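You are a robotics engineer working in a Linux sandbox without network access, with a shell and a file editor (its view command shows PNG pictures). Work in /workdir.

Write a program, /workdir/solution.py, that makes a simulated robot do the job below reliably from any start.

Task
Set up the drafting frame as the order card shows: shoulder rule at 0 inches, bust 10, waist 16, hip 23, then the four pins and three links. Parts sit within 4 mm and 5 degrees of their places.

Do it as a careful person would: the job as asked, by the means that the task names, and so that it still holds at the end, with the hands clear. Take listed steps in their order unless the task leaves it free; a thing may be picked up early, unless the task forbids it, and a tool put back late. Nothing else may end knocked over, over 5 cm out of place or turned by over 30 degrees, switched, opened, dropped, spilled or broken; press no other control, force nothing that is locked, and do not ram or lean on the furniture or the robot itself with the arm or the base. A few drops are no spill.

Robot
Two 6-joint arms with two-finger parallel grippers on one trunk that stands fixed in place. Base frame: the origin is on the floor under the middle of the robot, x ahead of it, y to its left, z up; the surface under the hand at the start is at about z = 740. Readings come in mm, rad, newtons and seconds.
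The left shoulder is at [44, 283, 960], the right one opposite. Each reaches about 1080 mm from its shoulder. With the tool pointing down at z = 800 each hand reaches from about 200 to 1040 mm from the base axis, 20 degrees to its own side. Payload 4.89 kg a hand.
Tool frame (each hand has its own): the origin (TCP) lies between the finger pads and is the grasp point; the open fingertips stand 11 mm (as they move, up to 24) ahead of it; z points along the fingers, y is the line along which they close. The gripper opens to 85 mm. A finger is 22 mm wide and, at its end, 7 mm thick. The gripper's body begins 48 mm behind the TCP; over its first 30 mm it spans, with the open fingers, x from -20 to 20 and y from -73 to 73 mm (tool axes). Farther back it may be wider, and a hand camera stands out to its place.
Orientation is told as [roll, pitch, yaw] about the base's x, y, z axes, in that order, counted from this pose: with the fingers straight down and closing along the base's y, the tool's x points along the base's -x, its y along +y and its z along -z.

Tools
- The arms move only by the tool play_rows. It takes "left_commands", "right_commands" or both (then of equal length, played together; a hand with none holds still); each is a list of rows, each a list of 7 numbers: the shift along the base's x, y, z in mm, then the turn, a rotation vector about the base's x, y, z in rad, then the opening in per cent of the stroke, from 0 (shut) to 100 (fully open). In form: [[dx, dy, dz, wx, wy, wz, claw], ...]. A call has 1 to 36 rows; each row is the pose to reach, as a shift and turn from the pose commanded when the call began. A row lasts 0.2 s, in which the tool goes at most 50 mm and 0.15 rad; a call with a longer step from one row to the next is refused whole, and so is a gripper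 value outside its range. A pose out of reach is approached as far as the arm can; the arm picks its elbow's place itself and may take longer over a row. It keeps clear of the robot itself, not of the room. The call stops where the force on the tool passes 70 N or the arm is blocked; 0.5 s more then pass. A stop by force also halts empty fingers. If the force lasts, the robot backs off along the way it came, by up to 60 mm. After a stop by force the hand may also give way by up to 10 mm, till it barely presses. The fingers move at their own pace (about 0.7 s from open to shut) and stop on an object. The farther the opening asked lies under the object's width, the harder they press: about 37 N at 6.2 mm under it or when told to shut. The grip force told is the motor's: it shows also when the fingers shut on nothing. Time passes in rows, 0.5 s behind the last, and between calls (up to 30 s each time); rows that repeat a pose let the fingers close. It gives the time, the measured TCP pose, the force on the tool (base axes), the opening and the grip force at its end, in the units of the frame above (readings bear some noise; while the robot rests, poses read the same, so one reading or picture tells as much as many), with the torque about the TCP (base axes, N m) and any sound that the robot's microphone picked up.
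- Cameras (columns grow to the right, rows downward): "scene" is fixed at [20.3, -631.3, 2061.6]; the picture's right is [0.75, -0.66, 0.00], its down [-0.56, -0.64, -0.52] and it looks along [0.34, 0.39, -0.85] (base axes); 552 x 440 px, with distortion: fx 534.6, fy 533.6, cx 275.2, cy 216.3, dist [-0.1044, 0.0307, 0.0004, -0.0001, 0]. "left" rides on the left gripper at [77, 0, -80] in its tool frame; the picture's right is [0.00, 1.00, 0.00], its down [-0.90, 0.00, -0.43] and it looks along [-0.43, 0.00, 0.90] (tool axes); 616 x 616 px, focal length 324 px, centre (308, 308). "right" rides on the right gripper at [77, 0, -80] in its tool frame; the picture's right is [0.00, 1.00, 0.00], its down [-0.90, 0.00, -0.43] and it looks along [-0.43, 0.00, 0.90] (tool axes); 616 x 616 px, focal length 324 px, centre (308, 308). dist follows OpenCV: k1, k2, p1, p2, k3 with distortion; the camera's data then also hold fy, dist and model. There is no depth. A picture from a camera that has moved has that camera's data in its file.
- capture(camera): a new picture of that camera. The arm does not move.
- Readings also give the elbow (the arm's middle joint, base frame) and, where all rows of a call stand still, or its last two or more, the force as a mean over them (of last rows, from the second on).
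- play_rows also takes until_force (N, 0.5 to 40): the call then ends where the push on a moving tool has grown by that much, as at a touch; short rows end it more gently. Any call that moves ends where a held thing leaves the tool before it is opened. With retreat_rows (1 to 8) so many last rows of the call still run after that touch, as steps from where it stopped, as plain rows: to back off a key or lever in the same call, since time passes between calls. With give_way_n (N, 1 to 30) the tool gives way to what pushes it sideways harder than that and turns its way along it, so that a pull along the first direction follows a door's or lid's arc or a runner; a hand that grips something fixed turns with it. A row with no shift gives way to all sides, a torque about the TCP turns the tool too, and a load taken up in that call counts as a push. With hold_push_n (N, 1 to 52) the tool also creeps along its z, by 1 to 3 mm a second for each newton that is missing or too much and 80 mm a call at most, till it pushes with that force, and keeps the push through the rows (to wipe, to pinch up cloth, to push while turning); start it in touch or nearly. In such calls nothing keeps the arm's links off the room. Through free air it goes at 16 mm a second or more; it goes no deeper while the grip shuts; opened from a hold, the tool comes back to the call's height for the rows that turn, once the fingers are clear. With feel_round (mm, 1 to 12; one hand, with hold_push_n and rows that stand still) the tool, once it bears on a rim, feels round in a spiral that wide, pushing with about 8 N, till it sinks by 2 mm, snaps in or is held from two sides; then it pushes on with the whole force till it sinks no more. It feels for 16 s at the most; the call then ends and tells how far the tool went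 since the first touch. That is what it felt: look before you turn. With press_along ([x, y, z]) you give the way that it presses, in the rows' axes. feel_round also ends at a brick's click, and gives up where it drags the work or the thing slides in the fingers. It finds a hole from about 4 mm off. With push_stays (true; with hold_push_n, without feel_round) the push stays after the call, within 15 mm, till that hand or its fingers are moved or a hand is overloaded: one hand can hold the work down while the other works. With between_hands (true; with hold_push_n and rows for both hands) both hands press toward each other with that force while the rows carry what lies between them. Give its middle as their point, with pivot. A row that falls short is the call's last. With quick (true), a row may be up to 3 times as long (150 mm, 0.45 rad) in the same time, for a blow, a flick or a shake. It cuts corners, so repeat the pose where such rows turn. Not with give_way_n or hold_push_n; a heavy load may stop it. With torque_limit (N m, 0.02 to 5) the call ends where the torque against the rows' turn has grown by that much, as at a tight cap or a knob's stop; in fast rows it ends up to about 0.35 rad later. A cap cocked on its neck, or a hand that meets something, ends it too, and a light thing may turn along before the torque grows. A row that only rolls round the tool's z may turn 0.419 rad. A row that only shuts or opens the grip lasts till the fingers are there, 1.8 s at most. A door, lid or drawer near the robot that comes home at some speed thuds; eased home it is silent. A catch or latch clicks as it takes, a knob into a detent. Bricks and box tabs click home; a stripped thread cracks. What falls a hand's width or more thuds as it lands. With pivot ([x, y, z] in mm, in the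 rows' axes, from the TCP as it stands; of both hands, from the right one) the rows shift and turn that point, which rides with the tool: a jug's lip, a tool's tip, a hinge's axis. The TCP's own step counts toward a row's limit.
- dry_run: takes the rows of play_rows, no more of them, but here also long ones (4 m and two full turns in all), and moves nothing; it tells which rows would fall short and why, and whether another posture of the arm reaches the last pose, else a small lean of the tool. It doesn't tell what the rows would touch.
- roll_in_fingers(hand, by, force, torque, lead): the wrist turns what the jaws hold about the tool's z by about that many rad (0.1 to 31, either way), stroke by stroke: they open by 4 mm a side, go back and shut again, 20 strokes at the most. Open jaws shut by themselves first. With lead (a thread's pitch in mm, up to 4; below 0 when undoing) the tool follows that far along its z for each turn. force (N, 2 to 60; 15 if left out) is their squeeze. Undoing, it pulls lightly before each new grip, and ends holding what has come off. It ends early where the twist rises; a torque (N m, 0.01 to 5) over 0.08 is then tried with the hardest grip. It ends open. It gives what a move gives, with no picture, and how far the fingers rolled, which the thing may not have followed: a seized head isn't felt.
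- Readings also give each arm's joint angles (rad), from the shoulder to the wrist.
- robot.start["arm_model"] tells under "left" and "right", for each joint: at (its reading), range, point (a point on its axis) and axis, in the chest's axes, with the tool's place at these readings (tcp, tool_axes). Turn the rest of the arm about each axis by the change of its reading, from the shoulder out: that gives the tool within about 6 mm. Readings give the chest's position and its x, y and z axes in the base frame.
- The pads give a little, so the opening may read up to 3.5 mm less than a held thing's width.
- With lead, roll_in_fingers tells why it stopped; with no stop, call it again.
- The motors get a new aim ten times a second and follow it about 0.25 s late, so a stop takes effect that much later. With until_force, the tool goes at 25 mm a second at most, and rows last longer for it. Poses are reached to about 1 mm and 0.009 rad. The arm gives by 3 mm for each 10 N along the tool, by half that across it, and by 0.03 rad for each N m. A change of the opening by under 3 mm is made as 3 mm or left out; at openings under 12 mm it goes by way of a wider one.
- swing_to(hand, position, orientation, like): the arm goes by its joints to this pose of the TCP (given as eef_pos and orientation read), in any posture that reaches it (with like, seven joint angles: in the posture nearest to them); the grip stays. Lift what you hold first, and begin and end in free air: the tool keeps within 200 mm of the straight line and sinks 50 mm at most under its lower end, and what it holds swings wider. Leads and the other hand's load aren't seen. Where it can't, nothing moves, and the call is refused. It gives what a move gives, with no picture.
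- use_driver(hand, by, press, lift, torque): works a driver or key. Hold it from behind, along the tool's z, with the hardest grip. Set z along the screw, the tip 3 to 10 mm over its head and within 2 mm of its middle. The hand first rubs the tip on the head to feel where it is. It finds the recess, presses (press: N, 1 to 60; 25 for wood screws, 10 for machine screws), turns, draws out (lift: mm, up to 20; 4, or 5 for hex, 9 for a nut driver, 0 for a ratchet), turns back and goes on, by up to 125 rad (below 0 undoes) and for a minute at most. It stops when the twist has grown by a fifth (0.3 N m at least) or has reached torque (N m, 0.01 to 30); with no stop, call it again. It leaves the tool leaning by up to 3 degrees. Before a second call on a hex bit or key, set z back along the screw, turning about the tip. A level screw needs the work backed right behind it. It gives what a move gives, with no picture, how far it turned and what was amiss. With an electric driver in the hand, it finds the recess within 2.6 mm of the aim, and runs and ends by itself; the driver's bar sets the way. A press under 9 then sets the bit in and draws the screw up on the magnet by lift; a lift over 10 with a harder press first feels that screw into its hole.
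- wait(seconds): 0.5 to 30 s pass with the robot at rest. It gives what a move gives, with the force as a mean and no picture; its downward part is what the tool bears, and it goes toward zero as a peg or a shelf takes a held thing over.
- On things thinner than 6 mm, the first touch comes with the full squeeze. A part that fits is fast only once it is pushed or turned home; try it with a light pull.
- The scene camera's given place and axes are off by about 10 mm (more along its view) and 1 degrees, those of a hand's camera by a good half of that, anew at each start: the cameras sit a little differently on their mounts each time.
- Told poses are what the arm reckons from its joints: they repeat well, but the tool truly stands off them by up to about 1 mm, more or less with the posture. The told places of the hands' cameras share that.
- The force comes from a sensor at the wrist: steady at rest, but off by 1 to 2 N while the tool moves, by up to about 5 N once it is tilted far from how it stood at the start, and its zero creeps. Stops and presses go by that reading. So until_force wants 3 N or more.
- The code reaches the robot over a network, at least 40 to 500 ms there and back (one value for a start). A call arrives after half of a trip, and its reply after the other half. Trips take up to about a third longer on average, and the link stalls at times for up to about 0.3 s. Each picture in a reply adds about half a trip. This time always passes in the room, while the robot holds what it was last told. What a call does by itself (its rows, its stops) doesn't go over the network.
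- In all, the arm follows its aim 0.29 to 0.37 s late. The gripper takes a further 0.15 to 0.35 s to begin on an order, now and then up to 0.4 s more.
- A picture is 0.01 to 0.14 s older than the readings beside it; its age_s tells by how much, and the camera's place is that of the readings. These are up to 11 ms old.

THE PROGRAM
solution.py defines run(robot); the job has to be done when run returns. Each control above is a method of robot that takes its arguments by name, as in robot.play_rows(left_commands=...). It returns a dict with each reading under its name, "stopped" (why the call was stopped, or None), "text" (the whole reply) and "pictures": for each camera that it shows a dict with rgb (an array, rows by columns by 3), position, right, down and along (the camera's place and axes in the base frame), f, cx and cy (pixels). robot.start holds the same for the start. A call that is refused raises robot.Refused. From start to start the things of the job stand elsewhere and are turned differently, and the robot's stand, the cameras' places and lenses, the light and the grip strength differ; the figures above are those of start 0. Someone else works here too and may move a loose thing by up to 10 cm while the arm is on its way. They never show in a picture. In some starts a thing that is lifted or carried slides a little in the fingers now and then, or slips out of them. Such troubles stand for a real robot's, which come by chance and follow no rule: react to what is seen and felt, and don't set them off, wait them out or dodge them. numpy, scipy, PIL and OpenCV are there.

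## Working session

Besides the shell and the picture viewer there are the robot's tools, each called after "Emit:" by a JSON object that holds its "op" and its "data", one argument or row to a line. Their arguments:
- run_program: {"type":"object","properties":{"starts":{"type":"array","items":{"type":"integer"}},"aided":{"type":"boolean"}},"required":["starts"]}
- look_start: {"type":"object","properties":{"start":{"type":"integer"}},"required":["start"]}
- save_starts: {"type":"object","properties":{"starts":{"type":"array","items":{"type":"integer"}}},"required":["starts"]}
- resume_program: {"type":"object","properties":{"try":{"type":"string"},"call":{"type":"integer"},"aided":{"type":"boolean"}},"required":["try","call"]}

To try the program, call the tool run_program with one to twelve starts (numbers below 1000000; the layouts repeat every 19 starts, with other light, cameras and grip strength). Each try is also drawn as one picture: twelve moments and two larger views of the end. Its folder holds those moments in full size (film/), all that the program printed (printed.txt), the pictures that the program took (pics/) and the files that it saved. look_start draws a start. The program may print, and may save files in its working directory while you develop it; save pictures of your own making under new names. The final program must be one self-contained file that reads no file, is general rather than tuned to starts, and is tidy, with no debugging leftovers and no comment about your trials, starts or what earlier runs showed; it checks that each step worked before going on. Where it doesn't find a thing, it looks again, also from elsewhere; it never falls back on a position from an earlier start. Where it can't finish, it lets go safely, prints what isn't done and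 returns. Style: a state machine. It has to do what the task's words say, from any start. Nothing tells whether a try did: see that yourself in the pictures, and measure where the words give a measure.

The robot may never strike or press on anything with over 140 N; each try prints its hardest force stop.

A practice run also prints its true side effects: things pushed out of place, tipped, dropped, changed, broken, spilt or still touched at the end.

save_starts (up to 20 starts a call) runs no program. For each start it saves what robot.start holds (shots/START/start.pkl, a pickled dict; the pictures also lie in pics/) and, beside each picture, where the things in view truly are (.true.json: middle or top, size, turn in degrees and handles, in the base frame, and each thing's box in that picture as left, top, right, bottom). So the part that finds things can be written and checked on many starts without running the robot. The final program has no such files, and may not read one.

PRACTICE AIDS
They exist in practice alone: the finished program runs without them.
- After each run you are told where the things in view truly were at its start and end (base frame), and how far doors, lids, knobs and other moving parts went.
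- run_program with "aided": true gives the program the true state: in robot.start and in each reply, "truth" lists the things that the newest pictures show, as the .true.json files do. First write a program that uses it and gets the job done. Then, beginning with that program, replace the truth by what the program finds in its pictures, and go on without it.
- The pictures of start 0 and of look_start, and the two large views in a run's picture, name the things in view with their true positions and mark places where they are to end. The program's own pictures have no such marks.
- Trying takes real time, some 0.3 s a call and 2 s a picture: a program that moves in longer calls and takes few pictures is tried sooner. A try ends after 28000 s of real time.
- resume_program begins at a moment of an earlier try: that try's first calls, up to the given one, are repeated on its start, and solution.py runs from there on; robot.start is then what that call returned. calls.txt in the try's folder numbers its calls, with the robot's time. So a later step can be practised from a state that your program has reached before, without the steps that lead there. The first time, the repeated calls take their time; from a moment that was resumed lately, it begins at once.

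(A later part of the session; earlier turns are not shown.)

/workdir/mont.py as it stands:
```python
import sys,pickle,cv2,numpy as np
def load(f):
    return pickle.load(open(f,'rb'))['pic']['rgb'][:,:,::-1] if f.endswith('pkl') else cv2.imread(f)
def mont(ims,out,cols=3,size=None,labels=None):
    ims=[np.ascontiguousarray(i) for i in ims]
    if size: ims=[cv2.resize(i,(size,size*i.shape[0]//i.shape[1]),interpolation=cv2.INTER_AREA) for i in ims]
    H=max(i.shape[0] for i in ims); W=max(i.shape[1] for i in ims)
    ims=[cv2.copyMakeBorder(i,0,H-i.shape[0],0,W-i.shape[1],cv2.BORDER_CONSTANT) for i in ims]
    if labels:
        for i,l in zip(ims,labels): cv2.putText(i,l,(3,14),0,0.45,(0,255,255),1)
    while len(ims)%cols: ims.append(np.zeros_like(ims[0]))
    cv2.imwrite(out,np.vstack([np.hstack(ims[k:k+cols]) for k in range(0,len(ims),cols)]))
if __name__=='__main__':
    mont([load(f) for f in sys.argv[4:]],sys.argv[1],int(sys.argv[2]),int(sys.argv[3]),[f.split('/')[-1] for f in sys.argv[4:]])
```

```bash
cd /workdir && sed -n 300,560p src/f_job.py; cat dev.py; cat build.py; cat mis.sh ln.sh
```

```text
        return State.PLAN if self.candidates() else State.FIND

    def candidates(self):
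        parts = self.bench.pins if self.step.kind == "pin" else [self.step.part]
        return [part for part in parts if part.pose is not None and not part.placed]

    def find(self):
        """Look where the part was last seen, then where such parts lie, then all over the table."""
        board = self.bench.board.pose
        home = moved(board, (0, 480, 0) if self.step.kind == "rule" else (-20, -490, 0))
        first = home if self.last_seen is None else self.last_seen
        others = [moved(board, (x, y, 0)) for x in (-140, 90) for y in range(-750, 751, 250)]
        others.sort(key=lambda spot: np.linalg.norm(spot - first))
        for spot in [first] + [home] * (first is not home) + others:
            views = self.views_of(spot)
            if views:
                self.bench.update_slabs(views, spot)
                if self.step.kind == "pin":
                    self.bench.update_pins(views, spot)
            if self.candidates():
                return State.PLAN
        self.step.mishaps += MOST_MISHAPS // 3
        self.bench.empty_places = []
        raise Mishap("it was not found")

    def plan(self):
        """Choose the part, the arm, the grip, and the place to bring it to."""
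        goal = self.step.site()
        parts = sorted(self.candidates(), key=lambda part: -abs(part.pose[2, 2]))
        plans = []
        for part in parts:
            self.part, self.last_seen = part, place_of(part.pose)
            if not plans or abs(part.pose[2, 2]) > 0.7:
                plans += [(move, part) for move in [self.planner.plan(part, goal, self.shunned)] if move]
        if not plans:
            raise Mishap("there is no way to take it to its place")
        self.move, self.part = min(plans, key=lambda plan: plan[0].cost + 0.5 * (plan[0].arm is not self.arm))
        self.final, self.last_seen = self.move.site is goal, place_of(self.part.pose)
        change = self.use(self.move.arm)
        self.move = self.move._replace(pick=change @ self.move.pick, place=change @ self.move.place)
        return State.APPROACH

    def approach(self):
        """Come close, and see whether the part is still there."""
        arm, part, grip = self.arm, self.part, self.move.grip
        arm.opening = grip.gap
        self.travel(self.move.pick @ grip.pose @ shift(z=-48))
        found = self.bench.refit_at_rest(part, [arm.look()], part.pose, 5)
        if part.shape.evidence(found) < part.shape.enough:
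            self.bench.empty_places.append(place_of(part.pose))
            raise Mishap("it is no longer where it was")
        change = found.pose @ inverse(part.pose)
        far = distance(found.pose, part.pose) > 3
        part.pose = found.pose
        if far:
            return State.PLAN
        self.move = self.move._replace(pick=change @ self.move.pick)
        return State.GRASP

    def grasp(self):
        arm, part, grip = self.arm, self.part, self.move.grip
        self.descend(self.move.pick @ grip.pose)
        arm.set_gap(0)
        if arm.gap() < 1.5:
            self.bench.empty_places.append(place_of(part.pose))
        if not -4.5 < arm.gap() - grip.width < 2:
            raise Mishap("the fingers did not close on it")
        self.held, part.pose = inverse(arm.pose()) @ self.move.pick, None
        self.held[1, 3] = inverse(grip.pose)[1, 3]
        self.check(arm.go(raised(arm.commanded(), 26), speed=8))
        self.measure_held(arm.look(), needed=part.kind != "pin")
        self.tries = 0
        return State.CARRY

    def carry(self):
        self.target = self.move.place
        self.travel(raised(self.tool_at_target(), self.move.site.entry + HOVER + 4))
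        return State.ALIGN

    def align(self):
        """Bring the part over its site, going by pictures that show both."""
        arm, site = self.arm, self.move.site
        for look in range(5):
            view = arm.look()
            self.measure_held(view, needed=True)
            self.target = self.sidestep(self.site_in([view], self.move.place))
            hover = raised(self.target, site.entry + HOVER)
            beside, above = misfit(self.part, arm.pose() @ self.held, hover)
            tilt = np.linalg.norm(turn_between(arm.pose() @ self.held, hover))
            if not site.entry or (beside < 0.6 + 0.15 * look and abs(above) < 5 and tilt < 0.03):
                return State.LOWER
            self.check(arm.settle(raised(self.tool_at_target(), site.entry + HOVER),
                                  moved(self.held, key_points(self.part)), 0.5))
        raise Mishap("it could not be brought over its place")

    def lower(self):
        """Lower the part until it bears, and see how deep it has gone.

        A pin that has missed stands on the rim of its hole, which tells how far it is from the camera.
        """
        arm, site = self.arm, self.move.site
        height = (arm.pose() @ self.held)[2, 3] - self.target[2, 3]
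        start = arm.commanded()
        arm.go(raised(start, -height - 2), speed=2.5, until_force=6)
        view = arm.look()
        self.measure_held(view, needed=False)
        beside, above = misfit(self.part, arm.pose() @ self.held, self.target)
        allowed = (0.3 + 0.05 * self.tries) * site.entry + 0.5 * self.move.grip.short
        if not site.entry or (above < allowed and beside < 3.5):
            return State.RELEASE
        if self.part.kind == "pin" and abs(above - site.entry) < 4:
            self.held = inverse(arm.pose()) @ along_sight(view, arm.pose() @ self.held, site.entry - above)
        self.tries += 1
        arm.go(start, speed=8)
        if self.tries == len(SIDESTEPS):
            raise Mishap("it does not go in")
        return State.ALIGN

    def release(self):
        """Stop pressing, so that the fingers drag nothing along, then open and draw back."""
        arm = self.arm
        self.part.pose, self.held = arm.pose() @ self.held, None
        self.last_seen = place_of(self.part.pose)
        arm.go(raised(arm.commanded(), max(arm.pose()[2, 3] - arm.commanded()[2, 3], 0) + 1.2))
        arm.set_gap(self.move.grip.gap)
        arm.go(raised(arm.commanded(), 50), speed=15)
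        return State.VERIFY

    def verify(self):
        """See that the part lies on its site; in doubt, look from a second side."""
        part, views = self.part, [self.arm.look()]
        if not self.move.site.entry:
            found = self.bench.refit_at_rest(part, views, part.pose, 5)
            if part.shape.evidence(found) < part.shape.enough:
                raise Mishap("it does not lie where it was put")
            part.pose = found.pose
            return State.PLAN
        seat = self.move.place
        if not self.is_seated(part, views, self.site_in(views, seat)):
            views += self.look_across(place_of(seat))
            if not self.is_seated(part, views, self.site_in(views, seat)):
                raise Mishap("it is not seated")
        part.pose = seat
        if not self.final:
            return State.PLAN
        self.step.part, self.step.done, part.placed = part, True, True
        for name in self.step.rules:
            self.note_skew(name, views)
        return State.CHOOSE

    def straighten(self):
        """Close the fingers round a rule that has swung on its studs, which pushes it back into line."""
        name = self.rule_to_straighten()
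        self.pinches[name] += 1
        pinch = self.planner.pinch(self.bench.rules[name], self.rule_site(name).pose, name)
        if pinch is None:
            raise Mishap(f"the {name} rule cannot be reached")
        arm, grip = pinch
        self.use(arm)
        tool = self.rule_site(name).pose @ grip.pose
        arm.opening = grip.gap
        self.travel(tool @ shift(z=-48))
        self.descend(tool)
        arm.set_gap(grip.width - 3)
        arm.set_gap(grip.gap)
        arm.go(raised(arm.commanded(), 50), speed=15)
        self.note_skew(name, [arm.look()])
        return State.CHOOSE

    def inspect(self):
        """Look over the frame.  A part that is amiss is put in anew, unless another one lies on it."""
        self.inspected, self.doubts = True, []
        amiss = []
        for side in (self.arm.sign, -self.arm.sign):
            views = self.views_of(moved(self.bench.board.pose, (70, 165 * side, 0)))
            for step in self.steps:
                if not (views and step.done and side * moved(inverse(self.bench.board.pose),
                                                             place_of(step.part.pose))[1] > 0):
                    continue
                if step.kind == "rule":
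                    self.note_skew(*step.rules, views)
                if not (step.kind == "pin" and self.bears_others(step)
                        or self.is_seated(step.part, views, step.part.pose)
                        or self.is_seated(step.part, self.look_across(place_of(step.part.pose))
                                          + views, step.part.pose)):
                    amiss.append(step)
        for step in sorted(amiss, key=self.steps.index, reverse=True):
            step.mishaps += 1
            if self.bears_others(step) or step.mishaps > MOST_MISHAPS:
                self.doubts.append(f"the {step.name} may not be seated")
            else:
                step.done, step.part.placed, step.part.pose = False, False, None
        return State.CHOOSE

    def bears_others(self, step):
        return any(other.done and other.rules & step.rules for other in self.steps[self.steps.index(step) + 1:])

    def recover(self):
        """After a mishap: get the hand free and empty, and look for the part anew."""
        try:
            self.free_hand()
        except self.troubles as trouble:
            print(f"recover: {trouble}")
        self.held = None
        if self.step is None:
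            self.other_mishaps += 1
            if self.other_mishaps > MOST_MISHAPS // 2:
                return State.FINISH
            return State.SURVEY if self.bench.board.pose is None else State.CALIBRATE
        if self.move is not None:
            self.shunned.append((self.move.arm.side, self.move.grip.pose))
        if self.part is not None:
            self.part.pose = None
        self.part = self.move = None
        self.step.mishaps += 1
        return State.FINISH if self.step.mishaps > MOST_MISHAPS else State.FIND

    def free_hand(self):
        """Put a held part back where it was taken, or else down where it is; then open and rise."""
        arm = self.arm
        if self.held is not None and arm.gap() > 1.5:
            tool = self.move.pick @ self.move.grip.pose
            sunk = (moved(self.move.pick, outline_points(self.part))[:, 2].min()
                    - moved(tool @ self.held, outline_points(self.part))[:, 2].min())
            way = self.planner.route(arm, raised(tool, 24 + max(sunk, 0)), self.part, self.held)
            if way:
                arm.follow(way, 28.0, 0.1)
            if arm.gap() > 1.5:
                arm.go(raised(arm.commanded(), -100), speed=4, until_force=5)
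                arm.go(raised(arm.commanded(), 1.2))
        if self.held is not None:
            self.last_seen = place_of(arm.pose() @ self.held)
        if arm.opening < arm.gap() + 2:
            arm.set_gap(min(max(arm.gap(), LINK_WIDTH) + 10, FULL_GAP))
        arm.go(raised(arm.commanded(), max(self.bench.table() + 110 - arm.commanded()[2, 3], 1)), speed=15)

    def finish(self):
        """Take the hand away and tell what is left undone."""
        try:
            self.park()
        except self.troubles as trouble:
            print(f"The arm stays where it is: {trouble}")
        left = [step.name for step in self.steps if not step.done] + self.doubts
        left += [f"the {name} rule lies askew" for name in self.bench.rules if self.skew(name) > 4]
        print("Not done: " + ", ".join(left) if left else "The drafting frame is set up.")


def run(robot):
    Job(robot).run()


# ======================= DEV HOOKS
import pickle, time, os, traceback
np.set_printoptions(suppress=True, linewidth=220, precision=2)
def pp(p): return 'None' if p is None else '%s r%s' % (np.round(p[:3,3],1), np.round(Rotation.from_matrix(p[:3,:3]).as_euler('xyz',degrees=True),1))
DEV = dict(n=0, truth=None, fits=[], job=None, stop=None)
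_look = Arm.look
def look(self):
    robot = self.robot
    class R:
        def capture(s, camera):
            r = robot.capture(camera=camera); DEV['truth'] = r.get('truth'); DEV['pic'] = r['pictures'][camera]; return r
    self.robot = R()
    try: v = _look(self)
    finally: self.robot = robot
    DEV['n'] += 1; v.n = DEV['n']; job = DEV['job']
    pic = {k: x for k, x in DEV['pic'].items() if k != 'rgb'}
    pic['jpg'] = cv2.imencode('.png', DEV['pic']['rgb'])[1]
    pickle.dump(dict(pic=pic, told=v.told, corr=self.correction, gap=v.gap, tool=self.pose(), truth=DEV['truth'], side=self.side, state=DEV.get('state'),
                     step=job.step and job.step.name, held=job.held, part=job.part and job.part.name, target=job.target,
                     things=[(t.name, t.pose, t.placed) for t in job.bench.things()]), open('v%03d.pkl' % v.n, 'wb'))
    print('   [view %d %s]' % (v.n, self.side))
    return v
Arm.look = look
_play = Arm.play
def play(self, poses, **o):
    r = _play(self, poses, **o)
    e = inverse(self.commanded()) @ self.pose()
    if r or o or DEV.get('state') in ('ALIGN', 'LOWER', 'GRASP', 'PRESS'):
        print('    play n=%d %s -> %s t=%.0f tcp %s err %s %s F %s gap %.1f' % (len(poses), o or '', r, self.reading['t'], np.round(place_of(self.pose()), 1), np.round(place_of(self.pose()) - place_of(poses[-1]), 1),
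              np.round(1000 * turn_between(poses[-1], self.pose())), np.array(self.reading[self.side + '_contact_force']), self.gap()))
    return r
Arm.play = play
def fs(F): return ' '.join('%s:%d/%.2f' % (n, F.seen(n), F.support(n)) for n in np.unique(F.names))
_fit = fit
def fit(shape, views, *a, **k):
    F = _fit(shape, views, *a, **k); DEV['fits'].append((shape, views, F)); return F
def truth_of(name, near):
    key = {'pin': 'width pin', 'board': 'drafting board', 'rule tray': 'rule board', 'link tray': 'link board'}.get(name, name)
    c = [t for t in DEV['truth'] or [] if key in t['name']]
    if not c or near is None: return ''
    t = min(c, key=lambda t: np.linalg.norm(np.array(t['centre']) - near[:3, 3]))
    return 'TRUE %s turn %s tilt %s' % (t['centre'], t.get('yaw'), t.get('tilt'))
def wrap(cls, name, after):
    f = getattr(cls, name)
    def g(self, *a, **k):
        DEV['fits'] = []; t = time.process_time(); r = 'EXC'
        try:
            r = f(self, *a, **k); return r
        finally:
            try: after(self, r, time.process_time() - t, *a)
            except Exception: traceback.print_exc()
    setattr(cls, name, g)
def best(): return DEV['fits'][0][2]
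wrap(Job, 'measure_held', lambda s, r, t, v, *a: print('    held', r or '', pp(inverse(s.move.grip.pose) @ inverse(s.held) if 0 else s.move.grip.pose @ s.held), '| world', pp(s.arm.pose() @ s.held), '|', DEV['fits'] and fs(best()), DEV['fits'] and '%d/%.2f' % (len(DEV['fits']), max(s.part.shape.evidence(x[2]) for x in DEV['fits'])), truth_of(s.part.name, s.arm.pose() @ s.held)))
wrap(Job, 'site_in', lambda s, r, t, v, p: DEV['fits'] and print('    site', 'EXC' if isinstance(r, str) else pp(inverse(p) @ r), fs(best())))
_misfit = misfit
def misfit(part, a, b):
    r = _misfit(part, a, b); print('    misfit', np.round(r, 2), pp(inverse(b) @ a)); return r
wrap(Job, 'note_skew', lambda s, r, t, n, v: print('    skew', n, '%.1f' % s.skew(n)))
def upd(s, r, t, *a):
    print('    update %.1fs' % t)
    for x in s.things():
        if x.pose is not None and not x.placed and x.kind != 'fixture': print('      ', x.name, pp(x.pose), x.pose[:3, 2] if x.kind == 'pin' else '', truth_of(x.name, x.pose))
wrap(Bench, 'update_slabs', upd); wrap(Bench, 'update_pins', upd)
wrap(Planner, 'plan', lambda s, r, t, part, *a: print('    plan %.1fs' % t, part.name, r if r is None or isinstance(r, str) else 'cost %.1f %s grip %s gap %d pick %s place %s entry %s' % (r.cost, r.arm.side, pp(r.grip.pose), r.grip.gap, pp(r.pick), pp(r.place), r.site.entry)))
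_calibrate = calibrate
def calibrate(v, s):
    r = _calibrate(v, s); print('    calib', len(v), pp(r[0]), r[1:]); return r
wrap(Bench, 'find_board', lambda s, r, t, *a: print('    board', pp(r), truth_of('board', r)))
_refit = Bench.refit
def refit(self, part, views, *a, **k):
    F = _refit(self, part, views, *a, **k)
    if DEV.get('state') in ('APPROACH', 'VERIFY', 'INSPECT', 'STRAIGHTEN'): print('    refit', part.name, pp(F.pose), fs(F), truth_of(part.name, F.pose))
    return F
Bench.refit = refit
for st in State:
    if hasattr(Job, st.name.lower()):
        def mk(st, f):
            def g(self):
                DEV['state'] = st.name
                print('%s %s t=%.0f' % (st.name, self.step.name if self.step and st is not State.CHOOSE else '', self.arm.reading['t']))
                return f(self)
            return g
        setattr(Job, st.name.lower(), mk(st, getattr(Job, st.name.lower())))
def run(robot):
    import contextlib, re
    t = time.time()
    with open('log.txt', 'w', buffering=1) as f, contextlib.redirect_stdout(f):
        DEV['job'] = job = Job(robot)
        try: job.run()
        except Exception: print(traceback.format_exc())
        print('real', time.time() - t, 'cpu', time.process_time())
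    for line in open('log.txt'):
        if re.match(r'[a-z][a-z ]*: |Not done|The |Traceback|\w*Error', line): print(re.sub(r'stopped in row \d+ |; the commanded.*', '', line.strip())[:90])
import sys,glob
src=''.join(open(f).read().rstrip('\n')+'\n\n' for f in sorted(glob.glob('/workdir/src/[a-y]_*.py'))).rstrip('\n')+'\n'
open('/workdir/core.py','w').write(src)
if len(sys.argv)>1:
    tail=''.join(open(f).read() for f in sys.argv[1:] if f!='final')
    open('/workdir/solution.py','w').write(src+tail)
#!/bin/bash
# mis.sh run : mishaps, plans and retries
for d in runs/$1*; do [ -f $d/log.txt ] && cp $d/log.txt $d/printed.txt; echo "== $d"; grep -nE "^[a-z][a-z ]*: |^STRAIGHTEN|^Not done|^The |Traceback|Error|TOUCH|force on the tool" $d/printed.txt | awk '!(/force on the tool changed/ && /until_force/) || /gap 20.0/ && 0 || !/err \[[^]]* [0-5]\.[0-9]?\]/' | sed 's/stopped in row \([0-9]*\) ([a-z]* hand): the force on the tool changed[^=]*t=/TOUCH\1 t=/; s/  */ /g' | cut -c1-${W:-170} | uniq -f1 | head -${N:-30}; done
#!/bin/bash
# ln.sh run from to (line numbers)
f=$(ls -d runs/$1*|head -1)/printed.txt
sed -n "$2,$3p" $f | grep -vE "play n=[0-9]*  -> None|^ +(board|rule tray|link tray|(long|medium|short) link) \[" | sed 's/stopped in row \([0-9]*\) ([a-z]* hand): the force on the tool changed[^=]*t=/TOUCH\1 t=/; s/  */ /g; s/\[ /[/g; s/TRUE/T/; s/-0\. /0 /g; s/\. / /g; s/\.\]/]/g; s/\.0,/,/g; s/\.0\]/]/g' | cut -c1-${W:-200}
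```

```bash
cd /workdir && ls runs | tail -30; ls runs/011_start20* | head -20; N=25 ./mis.sh 011_start20; N=25 ./mis.sh 011_start21;  N=25 ./mis.sh 011_start32; N=25 ./mis.sh 011_start48; cat show.py crop.py off.py
```

```text
007_start9
008_start2
009_start10
009_start2
009_start3
009_start4
009_start5
009_start6
009_start7
009_start8
010_start11
010_start12
010_start13
010_start14
010_start15
010_start16
010_start17
010_start18
011_start20
011_start21
011_start22
011_start28
011_start30
011_start31
011_start32
011_start35
011_start36
011_start41
011_start48
011_start50
calls.txt
film
film.png
log.txt
pics
printed.txt
solution.py
v001.pkl
v002.pkl
v003.pkl
v004.pkl
v005.pkl
v006.pkl
v007.pkl
v008.pkl
v009.pkl
v010.pkl
v011.pkl
v012.pkl
v013.pkl
== runs/011_start20
123:waist rule: stopped in row 7 (left hand): the held thing left the tool; the commanded pose is now the measured one
133:waist rule: there is no way to take it to its place
246:Not done: waist rule, hip rule, shoulder pin, bust pin, waist pin, hip pin, long link, medium link, short link
== runs/011_start21
56: play n=12 {'until_force': 6} -> TOUCH12 t=89 tcp [537.1 347.4 780. ] err [ 0.4 -0.5 2. ] [ 0. -2. -6.] F [-1.3 0. 0.9] gap 32.0
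123:waist rule: the fingers did not close on it
160: play n=11 {'until_force': 6} -> TOUCH11 t=170 tcp [569.4 -57.9 780.4] err [0.2 0.1 2. ] [-1. -6. 1.] F [-1.8 1. 3.5] gap 32.0
283:bust pin: stopped in row 25 (right hand): the held thing left the tool; the commanded pose is now the measured one
485:hip pin: there is no way to take it to its place
998:hip pin: it is no longer where it was
1014:hip pin: there is no way to take it to its place
1043:Not done: hip pin, long link, medium link, short link
== runs/011_start32
128:waist rule: stopped in row 7 (left hand): the held thing left the tool; the commanded pose is now the measured one
230:hip rule: stopped in row 17 (right hand): the held thing left the tool; the commanded pose is now the measured one
265: play n=11 {'until_force': 6} -> TOUCH11 t=248 tcp [ 701.2 -384.9 779. ] err [ 0.1 -0.5 2. ] [ 1. -3. 2.] F [ 0.4 -0.4 1.2] gap 31.9
390:waist pin: the fingers did not close on it
467:hip pin: the link tray is not where it was
469: play n=26 {'until_force': 5} -> TOUCH8 t=397 tcp [ 759.9 -713.5 769.7] err [ 0.3 0.3 78. ] [ 1. 2. -5.] F [ 0.3 -0.1 2.1] gap 16.0
496:hip pin: stopped in row 7 (right hand): the held thing left the tool; the commanded pose is now the measured one
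550:hip pin: stopped in row 22 (left hand): the held thing left the tool; the commanded pose is now the measured one
638:hip pin: it sits too much askew in the fingers
640: play n=26 {'until_force': 5} -> TOUCH9 t=577 tcp [813.9 -73.2 790.8] err [-0. 0.1 76.1] [ 4. -0. 1.] F [0.3 0.5 2.4] gap 15.6
722:hip pin: the fingers did not close on it
968:hip pin: it was not found
1051:hip pin: the fingers did not close on it
1130:hip pin: it is no longer where it was
1133:Not done: hip pin, long link, medium link, short link
== runs/011_start48
93:bust rule: stopped in row 17 (left hand): the held thing left the tool; the commanded pose is now the measured one
256:shoulder pin: stopped in row 15 (right hand): the held thing left the tool; the commanded pose is now the measured one
357:bust pin: stopped in row 12 (right hand): the held thing left the tool; the commanded pose is now the measured one
387:bust pin: stopped in row 5 (left hand): the held thing left the tool; the commanded pose is now the measured one
427: play n=10 {'until_force': 6} -> TOUCH10 t=466 tcp [761.9 72.4 785.2] err [0.1 0. 6. ] [-3. 11. -0.] F [0.1 0.6 3.1] gap 15.7
552:hip pin: there is no way to take it to its place
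627: play n=10 {'until_force': 6} -> TOUCH10 t=649 tcp [ 740.2 -288.3 785.5] err [ 1. -0.3 4. ] [ 6. 3. -1.] F [-2.7 3.1 0.1] gap 16.0
777:medium link: stopped in row 5 (right hand): the held thing left the tool; the commanded pose is now the measured one
918:The drafting frame is set up.
# show.py run cols size n1 n2 ... ; env RAW=1 no overlay; CROP=x,y,w
import sys,os
from off import *
ims=[]
for n in sys.argv[4:]:
    run=sys.argv[1]
    if ':' in n: run,n=n.split(':')
    v=rload(run,int(n)); k=2
    im=cv2.resize(np.ascontiguousarray(v.rgb[:,:,::-1]),None,fx=k,fy=k,interpolation=cv2.INTER_CUBIC)
    if not os.environ.get('RAW'):
        ov=np.zeros_like(im)
        for t in v.B.things():
            if t.pose is not None: draw(v,t.shape,t.pose,ov,k=k,col=(1,255,1))
        if v.d['held'] is not None: draw(v,shape_of(v.B,v.d['part']),v.d['tool']@v.d['held'],ov,k=k,col=(255,255,1))
        if not os.environ.get('CROP'): ov=cv2.dilate(ov,np.ones((2,2),np.uint8))
        im[ov.any(-1)]=ov[ov.any(-1)]
        e=cv2.morphologyEx(cv2.resize(v.open,None,fx=k,fy=k),cv2.MORPH_GRADIENT,np.ones((2,2),np.uint8))>0
        im[e]=(0,0,200)
    if os.environ.get('CROP'):
        x,y,w=map(int,os.environ['CROP'].split(',')); im=cv2.resize(im[k*y:k*(y+w),k*x:k*(x+w)],(int(sys.argv[3]),)*2,interpolation=cv2.INTER_CUBIC)
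    else: im=cv2.resize(im,(int(sys.argv[3]),)*2,interpolation=cv2.INTER_AREA)
    cv2.putText(im,'%s %s %s %s'%(run,n,v.d['state'],v.d['step']),(3,14),0,.45,(0,255,255),1)
    ims.append(im)
mont(ims,'tmp/m.png',int(sys.argv[2]))
# crop.py run cols size half_mm x,y,z n...  : crops around a world point; env OV=1 draws known things
import sys,os
from off import *
p=np.array(list(map(float,sys.argv[5].split(',')))); ims=[]; S=int(sys.argv[3])
for n in sys.argv[6:]:
    run=sys.argv[1]
    if ':' in n: run,n=n.split(':')
    v=rload(run,int(n)); c,d=v.project(p); r=float(sys.argv[4])*v.focal/d; k=S/(2*r)
    M=np.array([[k,0,S/2-k*c[0]],[0,k,S/2-k*c[1]]]); im=cv2.warpAffine(np.ascontiguousarray(v.rgb[:,:,::-1]),M,(S,S),flags=cv2.INTER_CUBIC)
    if os.environ.get('OV'):
        L=[(t.shape,t.pose) for t in v.B.things() if t.pose is not None]
        if v.d['held'] is not None: L.append((shape_of(v.B,v.d['part']),v.d['tool']@v.d['held']))
        for s,q in L:
            for e in s.edges(v,q):
                if len(e.points):
                    for u in v.project(moved(q,e.points))[0]: cv2.circle(im,tuple(int(x) for x in np.clip(M@(*u,1),-1e4,1e4)),1,(0,255,0),-1)
    cv2.putText(im,'%s %s %s'%(run[-7:],n,v.d['state']),(3,14),0,.45,(0,255,255),1); ims.append(im)
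mont(ims,'tmp/m.png',int(sys.argv[2]))
import pickle,json,glob,cv2,numpy as np,time
import core as C
from core import *
from mont import mont
np.set_printoptions(suppress=True,linewidth=200,precision=2)
HE=pickle.load(open('tmp/he0.pkl','rb'))
def vload(f,side,corr=True):
    d=pickle.load(open(f,'rb')); v=View(d['pic'],d['r'].get(side+'_finger_gap',85.)); v.rgb=d['pic']['rgb']
    if corr: v.remount(twist(HE[side][:6]))
    return v
def draw(view,shape,pose,im=None,k=1,col=(0,255,0)):
    if im is None: im=cv2.resize(np.ascontiguousarray(view.image.astype(np.uint8)[:,:,::-1]),None,fx=k,fy=k,interpolation=cv2.INTER_CUBIC)
    for e in shape.edges(view,pose):
        if len(e.points)==0: continue
        px,d=view.project(moved(pose,e.points))
        for (u,v),dd in zip(px,d):
            if dd>10: cv2.circle(im,(int(round((u+.5)*k-.5)),int(round((v+.5)*k-.5))),0,col,-1)
    return im
def pp(p): return '%s rpy %s'%(np.round(p[:3,3],1),np.round(Rotation.from_matrix(p[:3,:3]).as_euler('xyz',degrees=True),2))
def rload(run,n):
    if not run.startswith('runs'): run=sorted(glob.glob('runs/%s*'%run))[0]
    d=pickle.load(open('%s/v%03d.pkl'%(run,n),'rb')); pic=dict(d['pic']); pic['rgb']=cv2.imdecode(pic['jpg'],1)
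    v=View(pic,d['gap']); v.told=d['told']; v.remount(d['corr']); v.d=d; v.rgb=pic['rgb']
    B=Bench(); named={t.name:t for t in B.things()}
    for name,pose,placed in d['things']:
        if name=='pin': t=Thing('pin','pin',PIN); B.pins.append(t)
        else: t=named[name]
        t.pose,t.placed=pose,placed
    v.B=B
    return v
def shape_of(B,name): return PIN if name=='pin' else next(t.shape for t in B.things() if t.name==name)
```

```bash
cd /workdir && ./ln.sh 011_start20 112 140; ./ln.sh 011_start48 535 600; grep -n "view" runs/011_start20/printed.txt | sed -n 28,40p
```

```text
 refit waist rule [668.1 440.3 757.2] r[0 0 0] hole:72/1.00 near end:14/1.00 side:170/1.00 T [668, 440, 757] turn -90.0 tilt 0
 refit waist rule [668.1 440.3 757.2] r[0 0 0] hole:72/1.00 near end:14/1.00 side:170/1.00 T [668, 440, 757] turn -90.0 tilt 0
GRASP waist rule t=134
 play n=11 {'until_force': 6} -> None t=139 tcp [599.3 440.1 776.9] err [-0.1 -0.2 -0.1] [-2 -2 -2] F [0.2 -0.3 0.5] gap 48.1
 [view 31 left]
 held [0.1 0.4 0.1] r[0.2 -0.1 0.2] | world [667.7 440.2 782.9] r[0.1 -0.1 0.1] | hole:28/1.00 near end:14/1.00 side:88/1.00 1/1.00 T [668, 440, 783] turn -90.0 tilt 0
CARRY waist rule t=144
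 play n=19 -> stopped in row 7 (left hand): the held thing left the tool; the commanded pose is now the measured one t=146 tcp [603.4 290 807.2] err [-8.9 344.1 2.2] [10 -2 -4] F [0.1 -0.1 0.4] gap 0.
waist rule: stopped in row 7 (left hand): the held thing left the tool; the commanded pose is now the measured one
RECOVER waist rule t=146
FIND waist rule t=150
 [view 32 left]
 [view 33 left]
 update 2.9s
 waist rule [669.1 388.2 759.1] r[-0.1 0 -1 ] T [669, 389, 759] turn -91.0 tilt 0
 hip rule [667.9 563.4 757.4] r[0 0 0] T [668, 564, 757] turn -90.0 tilt 0
PLAN waist rule t=155
 plan 0.1s waist rule None
waist rule: there is no way to take it to its place
RECOVER waist rule t=155
FIND waist rule t=159
 [view 34 left]
 [view 35 left]
 update 3.5s
 waist rule [669.1 388.2 759.4] r[0 0 -1] T [669, 389, 759] turn -91.0 tilt 0
 hip rule [668 564 757] r[0 0.1 0 ] T [668, 564, 757] turn -90.0 tilt 0
 [view 93 right]
 held [-0.1 -0.1 -0.2] r[0 -0.2 -0.1] | world [751.8 -96.4 769.3] r[0.2 0.5 15.2] | collar:19/0.26 inner:37/1.00 shaft:23/0.83 tip:12/1.00 4/0.77 T [752, -97, 777] turn 61.0 tilt 0
 misfit [0.36 -0.77] [0.4 -0.2 -0.8] r[0.2 0.5 0.2]
RELEASE waist pin t=557
VERIFY waist pin t=562
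 [view 94 right]
 site [-0.2 0.5 -0.1] r[0 0 0] far end:10/1.00 hole:67/1.00 side:125/0.98
 refit pin [751.5 -96.1 769.9] r[0 0 14.9] collar:46/0.91 inner:33/1.00 shaft:9/1.00 tip:5/1.00 T [752, -97, 776] turn 61.0 tilt 0
 refit pin [751.6 -96.1 769.6] r[0 0.2 14.9] collar:46/0.89 inner:32/1.00 shaft:10/1.00 tip:5/1.00 T [752, -97, 776] turn 61.0 tilt 0
 refit pin [752 -96 777.2] r[-0.4 -9.1 14.9] collar:46/0.59 inner:29/0.69 shaft:9/1.00 T [752, -97, 776] turn 61.0 tilt 0
 misfit [0.19 0 ] [0.2 0 0 ] r[0 0 0]
 refit waist rule [676.6 -96 759.4] r[0 0.1 -0.1] far end:10/1.00 hole:67/1.00 side:126/0.98 T [677, -97, 759] turn -90.0 tilt 0
 skew waist 0.6
CHOOSE t=562
PLAN hip pin t=562
 plan 0.1s pin None
 plan 0.1s pin None
hip pin: there is no way to take it to its place
RECOVER hip pin t=562
FIND hip pin t=566
 [view 95 right]
 update 0.0s
 pin [658.7 -126.4 762.5] r[-0.6 90 170 ] [-0.99 0.16 0 ] T [653, -126, 762] turn 79.0 tilt 90
 update 0.1s
 pin [658.7 -126.4 762.5] r[-0.6 90 170 ] [-0.99 0.16 0 ] T [653, -126, 762] turn 79.0 tilt 90
PLAN hip pin t=570
 plan 0.1s pin None
hip pin: there is no way to take it to its place
RECOVER hip pin t=570
FIND hip pin t=572
 [view 96 right]
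 [view 97 right]
 update 0.0s
 update 0.2s
 pin [660.3 -126.7 762.8] r[3.4 90 174.9] [-0.99 0.15 0 ] T [653, -126, 762] turn 79.0 tilt 90
PLAN hip pin t=577
 plan 6.6s pin cost 21.5 left grip [-16.5 5 7 ] r[-90 0 -90] gap 53 pick [660.3 -126.7 762.8] r[0 90 171.4] place [639.2 -185.2 762.5] r[135.1 90 0 ] entry 0.0
APPROACH hip pin t=505
 [view 98 left]
 refit pin [660 -127.7 761.9] r[4.1 90 173.8] collar:38/0.68 inner:17/0.88 shaft:46/0.70 tip:17/0.82 T [653, -126, 762] turn 79.0 tilt 90
GRASP hip pin t=594
 play n=11 {'until_force': 6} -> None t=599 tcp [651.9 -131.7 777.7] err [-0.4 -0.3 -0.7] [1 -4 12] F [0.6 0.3 0.4] gap 53.6
 [view 99 left]
 held [-0.1 -0.5 -0.9] r[0.8 0 0.1] | world [660.7 -127.3 787.5] r[-179.1 89.8 -9.5] | collar:53/0.72 inner:19/0.95 shaft:55/0.95 tip:6/0.67 1/0.82 T [653, -126, 788] turn 80.0 tilt 90
CARRY hip pin t=604
ALIGN hip pin t=608
 [view 100 left]
 held [-0.2 -0.3 -0.6] r[0.8 0 0.1] | world [638.8 -186.2 771.8] r[-159 89.7 66.6] | collar:53/0.87 inner:20/0.70 shaft:54/0.76 tip:7/0.57 4/0.72 T [634, -191, 772] turn 136.0 tilt 91
 misfit [0.54 4.15] [-4.1 0.2 0.5] r[-0.6 0.3 -0.1]
LOWER hip pin t=608
 play n=6 {'until_force': 6} -> None t=611 tcp [637.5 -194.9 777.8] err [-0.1 0.1 1.8] [7 -3 10] F [-0.2 1.1 4.5] gap 42.9
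93:   [view 28 left]
98:   [view 29 left]
110:   [view 30 left]
119:   [view 31 left]
126:   [view 32 left]
127:   [view 33 left]
136:   [view 34 left]
137:   [view 35 left]
146:   [view 36 left]
147:   [view 37 left]
156:   [view 38 left]
157:   [view 39 left]
166:   [view 40 left]
```

```bash
cd /workdir && RAW=1 python3 show.py 011_start20 2 600 32 33; grep -n "board" runs/011_start20/printed.txt | head -5
```

```text
13:    board [671.5  61.4 754.6] r[0. 0. 1.] TRUE [671.0, 61.0, 754.0] turn -89.0 tilt 0
24:    board [671.8  61.3 755.2] r[0. 0. 1.] TRUE [671.0, 61.0, 754.0] turn -89.0 tilt 0
```

View /workdir/tmp/m.png

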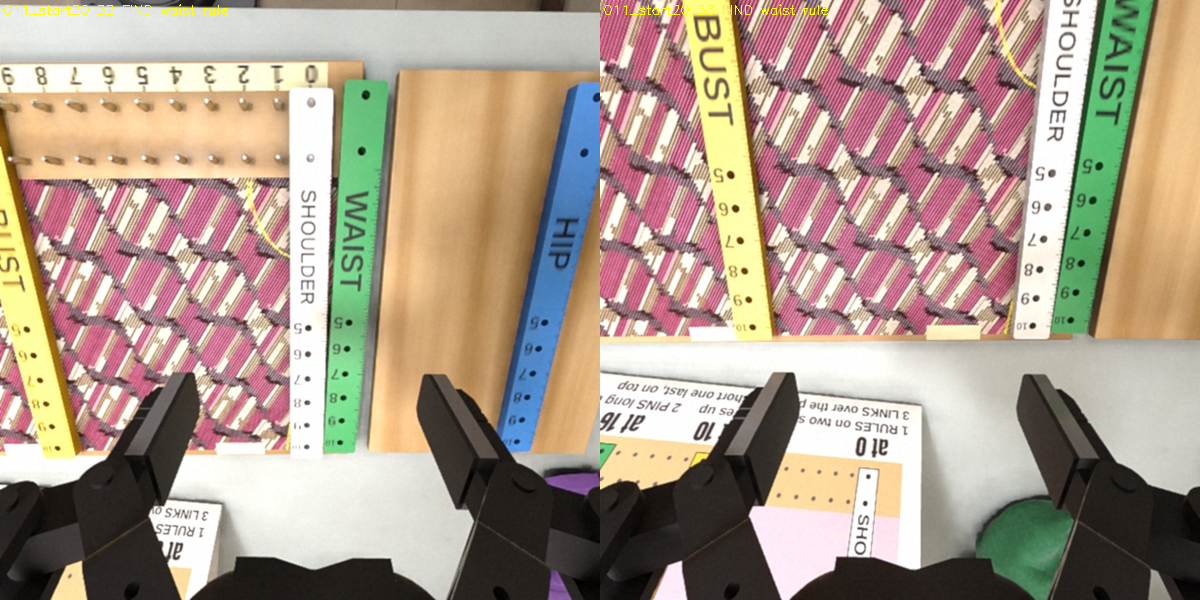

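```bash
cd /workdir && grep -n "view\|^[a-z].*: " runs/011_start32/printed.txt | sed -n '100,140p' | tr '\n' ' ' | cut -c1-1500; python3 crop.py 011_start32 4 300 45 809,-69,785 98 99 110 128 011_start21:1 >/dev/null 2>&1; cp tmp/m.png tmp/m1.png; python3 crop.py 011_start21 4 300 45 768,121,769 86 87 88 89; python3 -c "
import cv2,numpy as np
a=cv2.imread('tmp/m1.png')[:300];b=cv2.imread('tmp/m.png');cv2.imwrite('tmp/m.png',np.vstack([a,b]))"
```

```text
534:   [view 95 right] 539:   [view 96 left] 546:   [view 97 left] 550:hip pin: stopped in row 22 (left hand): the held thing left the tool; the commanded pose is now the measured one 553:   [view 98 left] 554:   [view 99 left] 563:   [view 100 right] 564:   [view 101 right] 573:   [view 102 right] 574:   [view 103 right] 583:   [view 104 right] 584:   [view 105 right] 593:   [view 106 right] 594:   [view 107 right] 603:   [view 108 left] 604:   [view 109 left] 617:   [view 110 right] 624:   [view 111 right] 628:   [view 112 right] 634:   [view 113 right] 638:hip pin: it sits too much askew in the fingers 642:   [view 114 right] 643:   [view 115 right] 652:   [view 116 right] 653:   [view 117 right] 662:   [view 118 right] 663:   [view 119 right] 672:   [view 120 right] 673:   [view 121 right] 682:   [view 122 right] 683:   [view 123 right] 692:   [view 124 right] 693:   [view 125 right] 702:   [view 126 left] 703:   [view 127 left] 716:   [view 128 right] 722:hip pin: the fingers did not close on it 725:   [view 129 right] 726:   [view 130 right] 735:   [view 131 right] 736:   [view 132 right] 
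```

View /workdir/tmp/m.png

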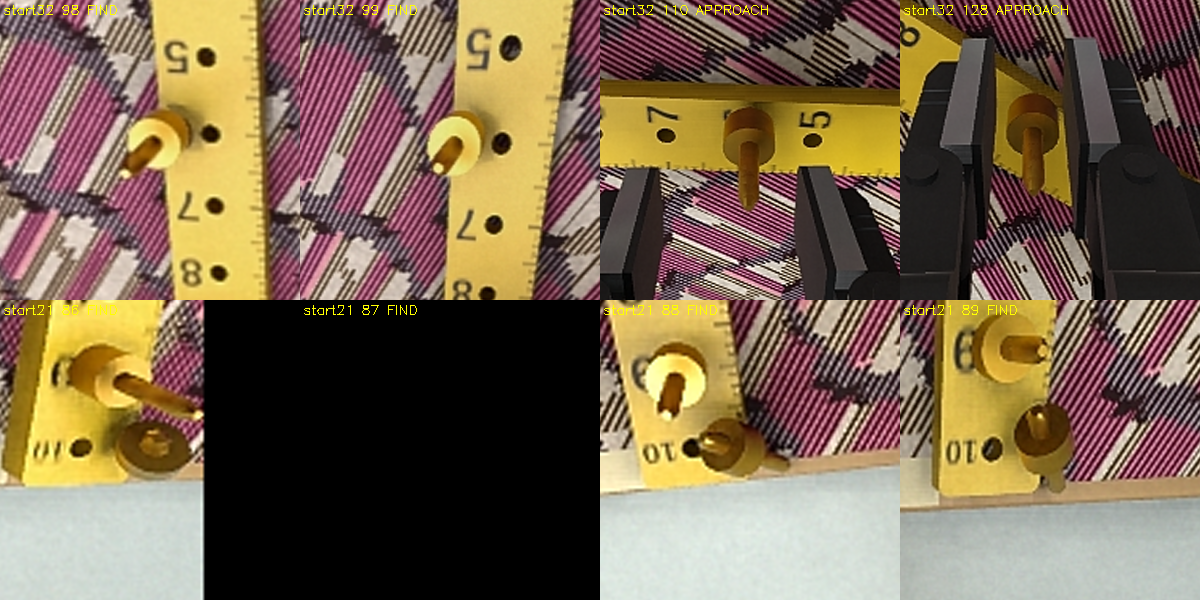

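```bash
cd /workdir && head -5 runs/011_start20/calls.txt; grep -n "" runs/011_start20/calls.txt | awk -F'[ :]+' '{print}' | sed -n '95,125p' | cut -c1-150; ls shots | tr '\n' ' '; python3 - <<'E'
import pickle
d=pickle.load(open('/workdir/runs/011_start20/v033.pkl','rb')); print(d.keys()); print(d['truth'])
E
```

```text
1 3.3 s play_rows
2 5.8 s play_rows
3 6.2 s capture
4 9.9 s play_rows
5 10.2 s capture
95:95 179.8 s play_rows
96:96 181.9 s play_rows
97:97 182.2 s capture
98:98 184.5 s play_rows
99:99 184.8 s capture
100:100 189.8 s play_rows
101:101 191.8 s play_rows
102:102 192.1 s capture
103:103 194.3 s play_rows
104:104 194.7 s capture
105:105 199.1 s play_rows
106:106 201.1 s play_rows
107:107 201.4 s capture
108:108 203.5 s play_rows
109:109 203.8 s capture
110:110 208.5 s play_rows
111:111 210.5 s play_rows
112:112 210.8 s capture
113:113 213.2 s play_rows
114:114 213.5 s capture
115:115 218.2 s play_rows
116:116 220.2 s play_rows
117:117 220.5 s capture
118:118 222.7 s play_rows
119:119 223.0 s capture
120:120 228.1 s play_rows
121:121 230.0 s play_rows
122:122 230.4 s capture
123:123 232.7 s play_rows
124:124 233.0 s capture
125:125 238.1 s play_rows
0 1 10 11 12 13 14 15 16 17 18 2 3 4 5 6 7 8 9 dict_keys(['pic', 'told', 'corr', 'gap', 'tool', 'truth', 'side', 'state', 'step', 'held', 'part', 'target', 'things'])
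[{'name': 'drafting board', 'centre': [671.0, 61.0, 754.0], 'size': [665.0, 355.0, 29.0], 'yaw': -89.0, 'tilt': 0, 'foot_top_z': [740.0, 769.0]}, {'name': 'white shoulder rule', 'centre': [674.0, 352.0, 759.0], 'size': [32.0, 327.0, 10.0], 'yaw': -90.0, 'tilt': 0, 'foot_top_z': [754.0, 764.0]}, {'name': 'width pin', 'centre': [528.0, -457.0, 768.0], 'size': [16.0, 16.0, 43.0], 'yaw': 91.0, 'tilt': 0, 'foot_top_z': [747.0, 790.0]}, {'name': 'yellow bust rule', 'centre': [678.0, 100.0, 759.0], 'size': [32.0, 327.0, 10.0], 'yaw': -89.0, 'tilt': 0, 'foot_top_z': [754.0, 764.0]}, {'name': 'width pin', 'centre': [624.0, -539.0, 748.0], 'size': [16.0, 16.0, 43.0], 'yaw': 7.0, 'tilt': 90, 'foot_top_z': [737.0, 759.0]}, {'name': 'green waist rule', 'centre': [669.0, 389.0, 759.0], 'size': [32.0, 327.0, 10.0], 'yaw': -91.0, 'tilt': 0, 'foot_top_z': [754.0, 764.0]}, {'name': 'width pin', 'centre': [802.0, -574.0, 761.0], 'size': [16.0, 16.0, 43.0], 'yaw': 76.0, 'tilt': 0, 'foot_top_z': [740.0, 783.0]}, {'name': 'blue hip rule', 'centre': [668.0, 564.0, 757.0], 'size': [32.0, 327.0, 10.0], 'yaw': -90.0, 'tilt': 0, 'foot_top_z': [752.0, 762.0]}, {'name': 'width pin', 'centre': [708.0, -454.0, 768.0], 'size': [16.0, 16.0, 43.0], 'yaw': 91.0, 'tilt': 0, 'foot_top_z': [747.0, 790.0]}, {'name': 'long link', 'centre': [646.0, -309.0, 760.0], 'size': [287.0, 20.0, 9.0], 'yaw': 1.0, 'tilt': 0, 'foot_top_z': [756.0, 765.0]}, {'name': 'short link', 'centre': [659.0, -370.0, 760.0], 'size': [189.0, 20.0, 9.0], 'yaw': 180.0, 'tilt': 0, 'foot_top_z': [756.0, 765.0]}, {'name': 'medium link', 'centre': [648.0, -409.0, 760.0], 'size': [221.0, 20.0, 9.0], 'yaw': 1.0, 'tilt': 0, 'foot_top_z': [756.0, 765.0]}, {'name': 'order card', 'centre': [995.0, 38.0, 873.0], 'size': [420.0, 193.0, 265.0], 'yaw':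 -96.0, 'tilt': 0, 'foot_top_z': [740.0, 1005.0]}, {'name': 'rule board', 'centre': [668.0, 533.0, 746.0], 'size': [230.0, 350.0, 12.0], 'yaw': -90.0, 'tilt': 0, 'foot_top_z': [740.0, 752.0]}, {'name': 'green t-shirt', 'centre': [1133.0, 404.0, 769.0], 'corners': [[1035.0, 411.0, 776.0], [1138.0, 306.0, 746.0], [1239.0, 377.0, 742.0], [1168.0, 500.0, 742.0]], 'top_z': 831.0, 'own_corners': [[1153.0, 452.0, 741.0], [1147.0, 386.0, 741.0], [1153.0, 318.0, 741.0], [1095.0, 469.0, 741.0]], 'lies_open': 0.2, 'neck': [1118.0, 349.0, 762.0]}, {'name': 'link board', 'centre': [647.0, -387.0, 748.0], 'size': [190.0, 310.0, 16.0], 'yaw': -89.0, 'tilt': 0, 'foot_top_z': [740.0, 756.0]}]
```

Emit:
{"op": "save_starts", "data": {
  "starts": [20,21,32,48]
}}

```text
shots/20: start.pkl, pics/000_scene.true.json, pics/000_right.true.json, pics/000_left.true.json
shots/21: start.pkl, pics/000_scene.true.json, pics/000_right.true.json, pics/000_left.true.json
shots/32: start.pkl, pics/000_scene.true.json, pics/000_right.true.json, pics/000_left.true.json
shots/48: start.pkl, pics/000_scene.true.json, pics/000_right.true.json, pics/000_left.true.json
```

```bash
cd /workdir && cat t13.py; cat sub.py; cat t19.py | head -30
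```

```text
# pin benchmark over saved runs
from off import *
import sys,re
def fs(F): return ' '.join('%s:%d/%.2f' % (n, F.seen(n), F.support(n)) for n in np.unique(F.names))
def tru(v): return [t for t in v.d['truth'] or [] if 'width pin' in t['name']]
def err(v,p):
    c=moved(p,(0,0,7)); T=tru(v)
    if not T: return np.full(3,99.)
    return min((c-t['centre'] for t in T),key=np.linalg.norm)
runs=sorted(glob.glob('runs/'+(sys.argv[1] if len(sys.argv)>1 else '00[67]')+'*'))
for run in runs:
    txt=open(run+'/printed.txt').read(); A=[];H=[]
    for f in sorted(glob.glob(run+'/v*.pkl')):
        d=pickle.load(open(f,'rb')); n=int(f[-7:-4])
        if d['part']!='pin': continue
        if d['state']=='APPROACH':
            v=rload(run,n); pin=min([p for p in v.B.pins if p.pose is not None],key=lambda p:np.linalg.norm(place_of(p.pose)-moved(d['tool'],(0,0,65))))
            F=v.B.refit_at_rest(pin,[v],pin.pose,5); A.append('%d:%.2f%s'%(n,PIN.evidence(F),'L' if abs(pin.pose[2,2])<.5 else ''))
        if d['state'] in('ALIGN','LOWER') and d['held'] is not None:
            v=rload(run,n); g=d['tool']@d['held']
            F=fit(PIN,[v],g,(1,.5,1,.005,.005,.005),3,v.B.blockers([])); H.append(PIN.evidence(F))
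    print(run,'approach',' '.join(A)); print('   held',np.round(np.percentile(H,(0,25,50,100)),2) if H else '')
    out=[]
    for m in list(re.finditer(r'\[view (\d+) \w+\]\n   \[view (\d+) \w+\]\n    update',txt))[:12]:
        vs=[rload(run,int(n)) for n in m.groups()]
        B=vs[0].B; B.pins=[p for p in B.pins if p.placed]; known=[place_of(p.pose) for p in B.pins]
        if B.link_tray.pose is None and vs[0].eye[1]<0: B.find_tray(B.link_tray,vs,moved(B.board.pose,(-20,-490,0)))
        ps=B.find_pins(vs,known)
        want=[t for t in tru(vs[1]) if all(np.linalg.norm(t['centre']-k)>15 for k in known) and any(v.sees(np.array([t['centre']]))[0] and np.linalg.norm(v.eye-t['centre'])<420 for v in vs)]
        out.append('%s:%d/%d(%s)'%(m.group(1),len(ps),len(want),','.join('%.0f'%np.linalg.norm(err(vs[1],p)) for p in ps)))
    print('   find',' '.join(out))
def sub(p,pairs):
    s=open('/workdir/src/'+p).read()
    for a,b in pairs:
        assert s.count(a)==1,(p,a,s.count(a))
        s=s.replace(a,b)
    open('/workdir/src/'+p,'w').write(s)
from off import *
import sys
from t15 import scene, chain
vs=[rload('009_start2',n) for n in (45,46)]
B=vs[0].B; B.pins=[p for p in B.pins if p.placed]; known=[place_of(p.pose) for p in B.pins]
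t=time.time(); ps=B.find_pins(vs,known); print(time.time()-t)
for p in ps: print(moved(p,(0,0,7)), p[:3,2], np.degrees(np.arccos(p[2,2])))
print([ (t['centre'],t['tilt'],t['yaw']) for t in vs[1].d['truth'] if 'width pin' in t['name']])
J=scene(2); J.bench=B; J.planner.bench=B
for s in J.steps[:4]: s.part=B.rules[s.name.split()[0]]
print(vs[0].d['step'])
step=[s for s in J.steps if s.name==vs[0].d['step']][0]
B.pins+=[Thing('pin','pin',PIN,p) for p in ps]
for pin in B.pins:
    if not pin.placed: print(pp(pin.pose),chain(J,pin,step.site()))
```

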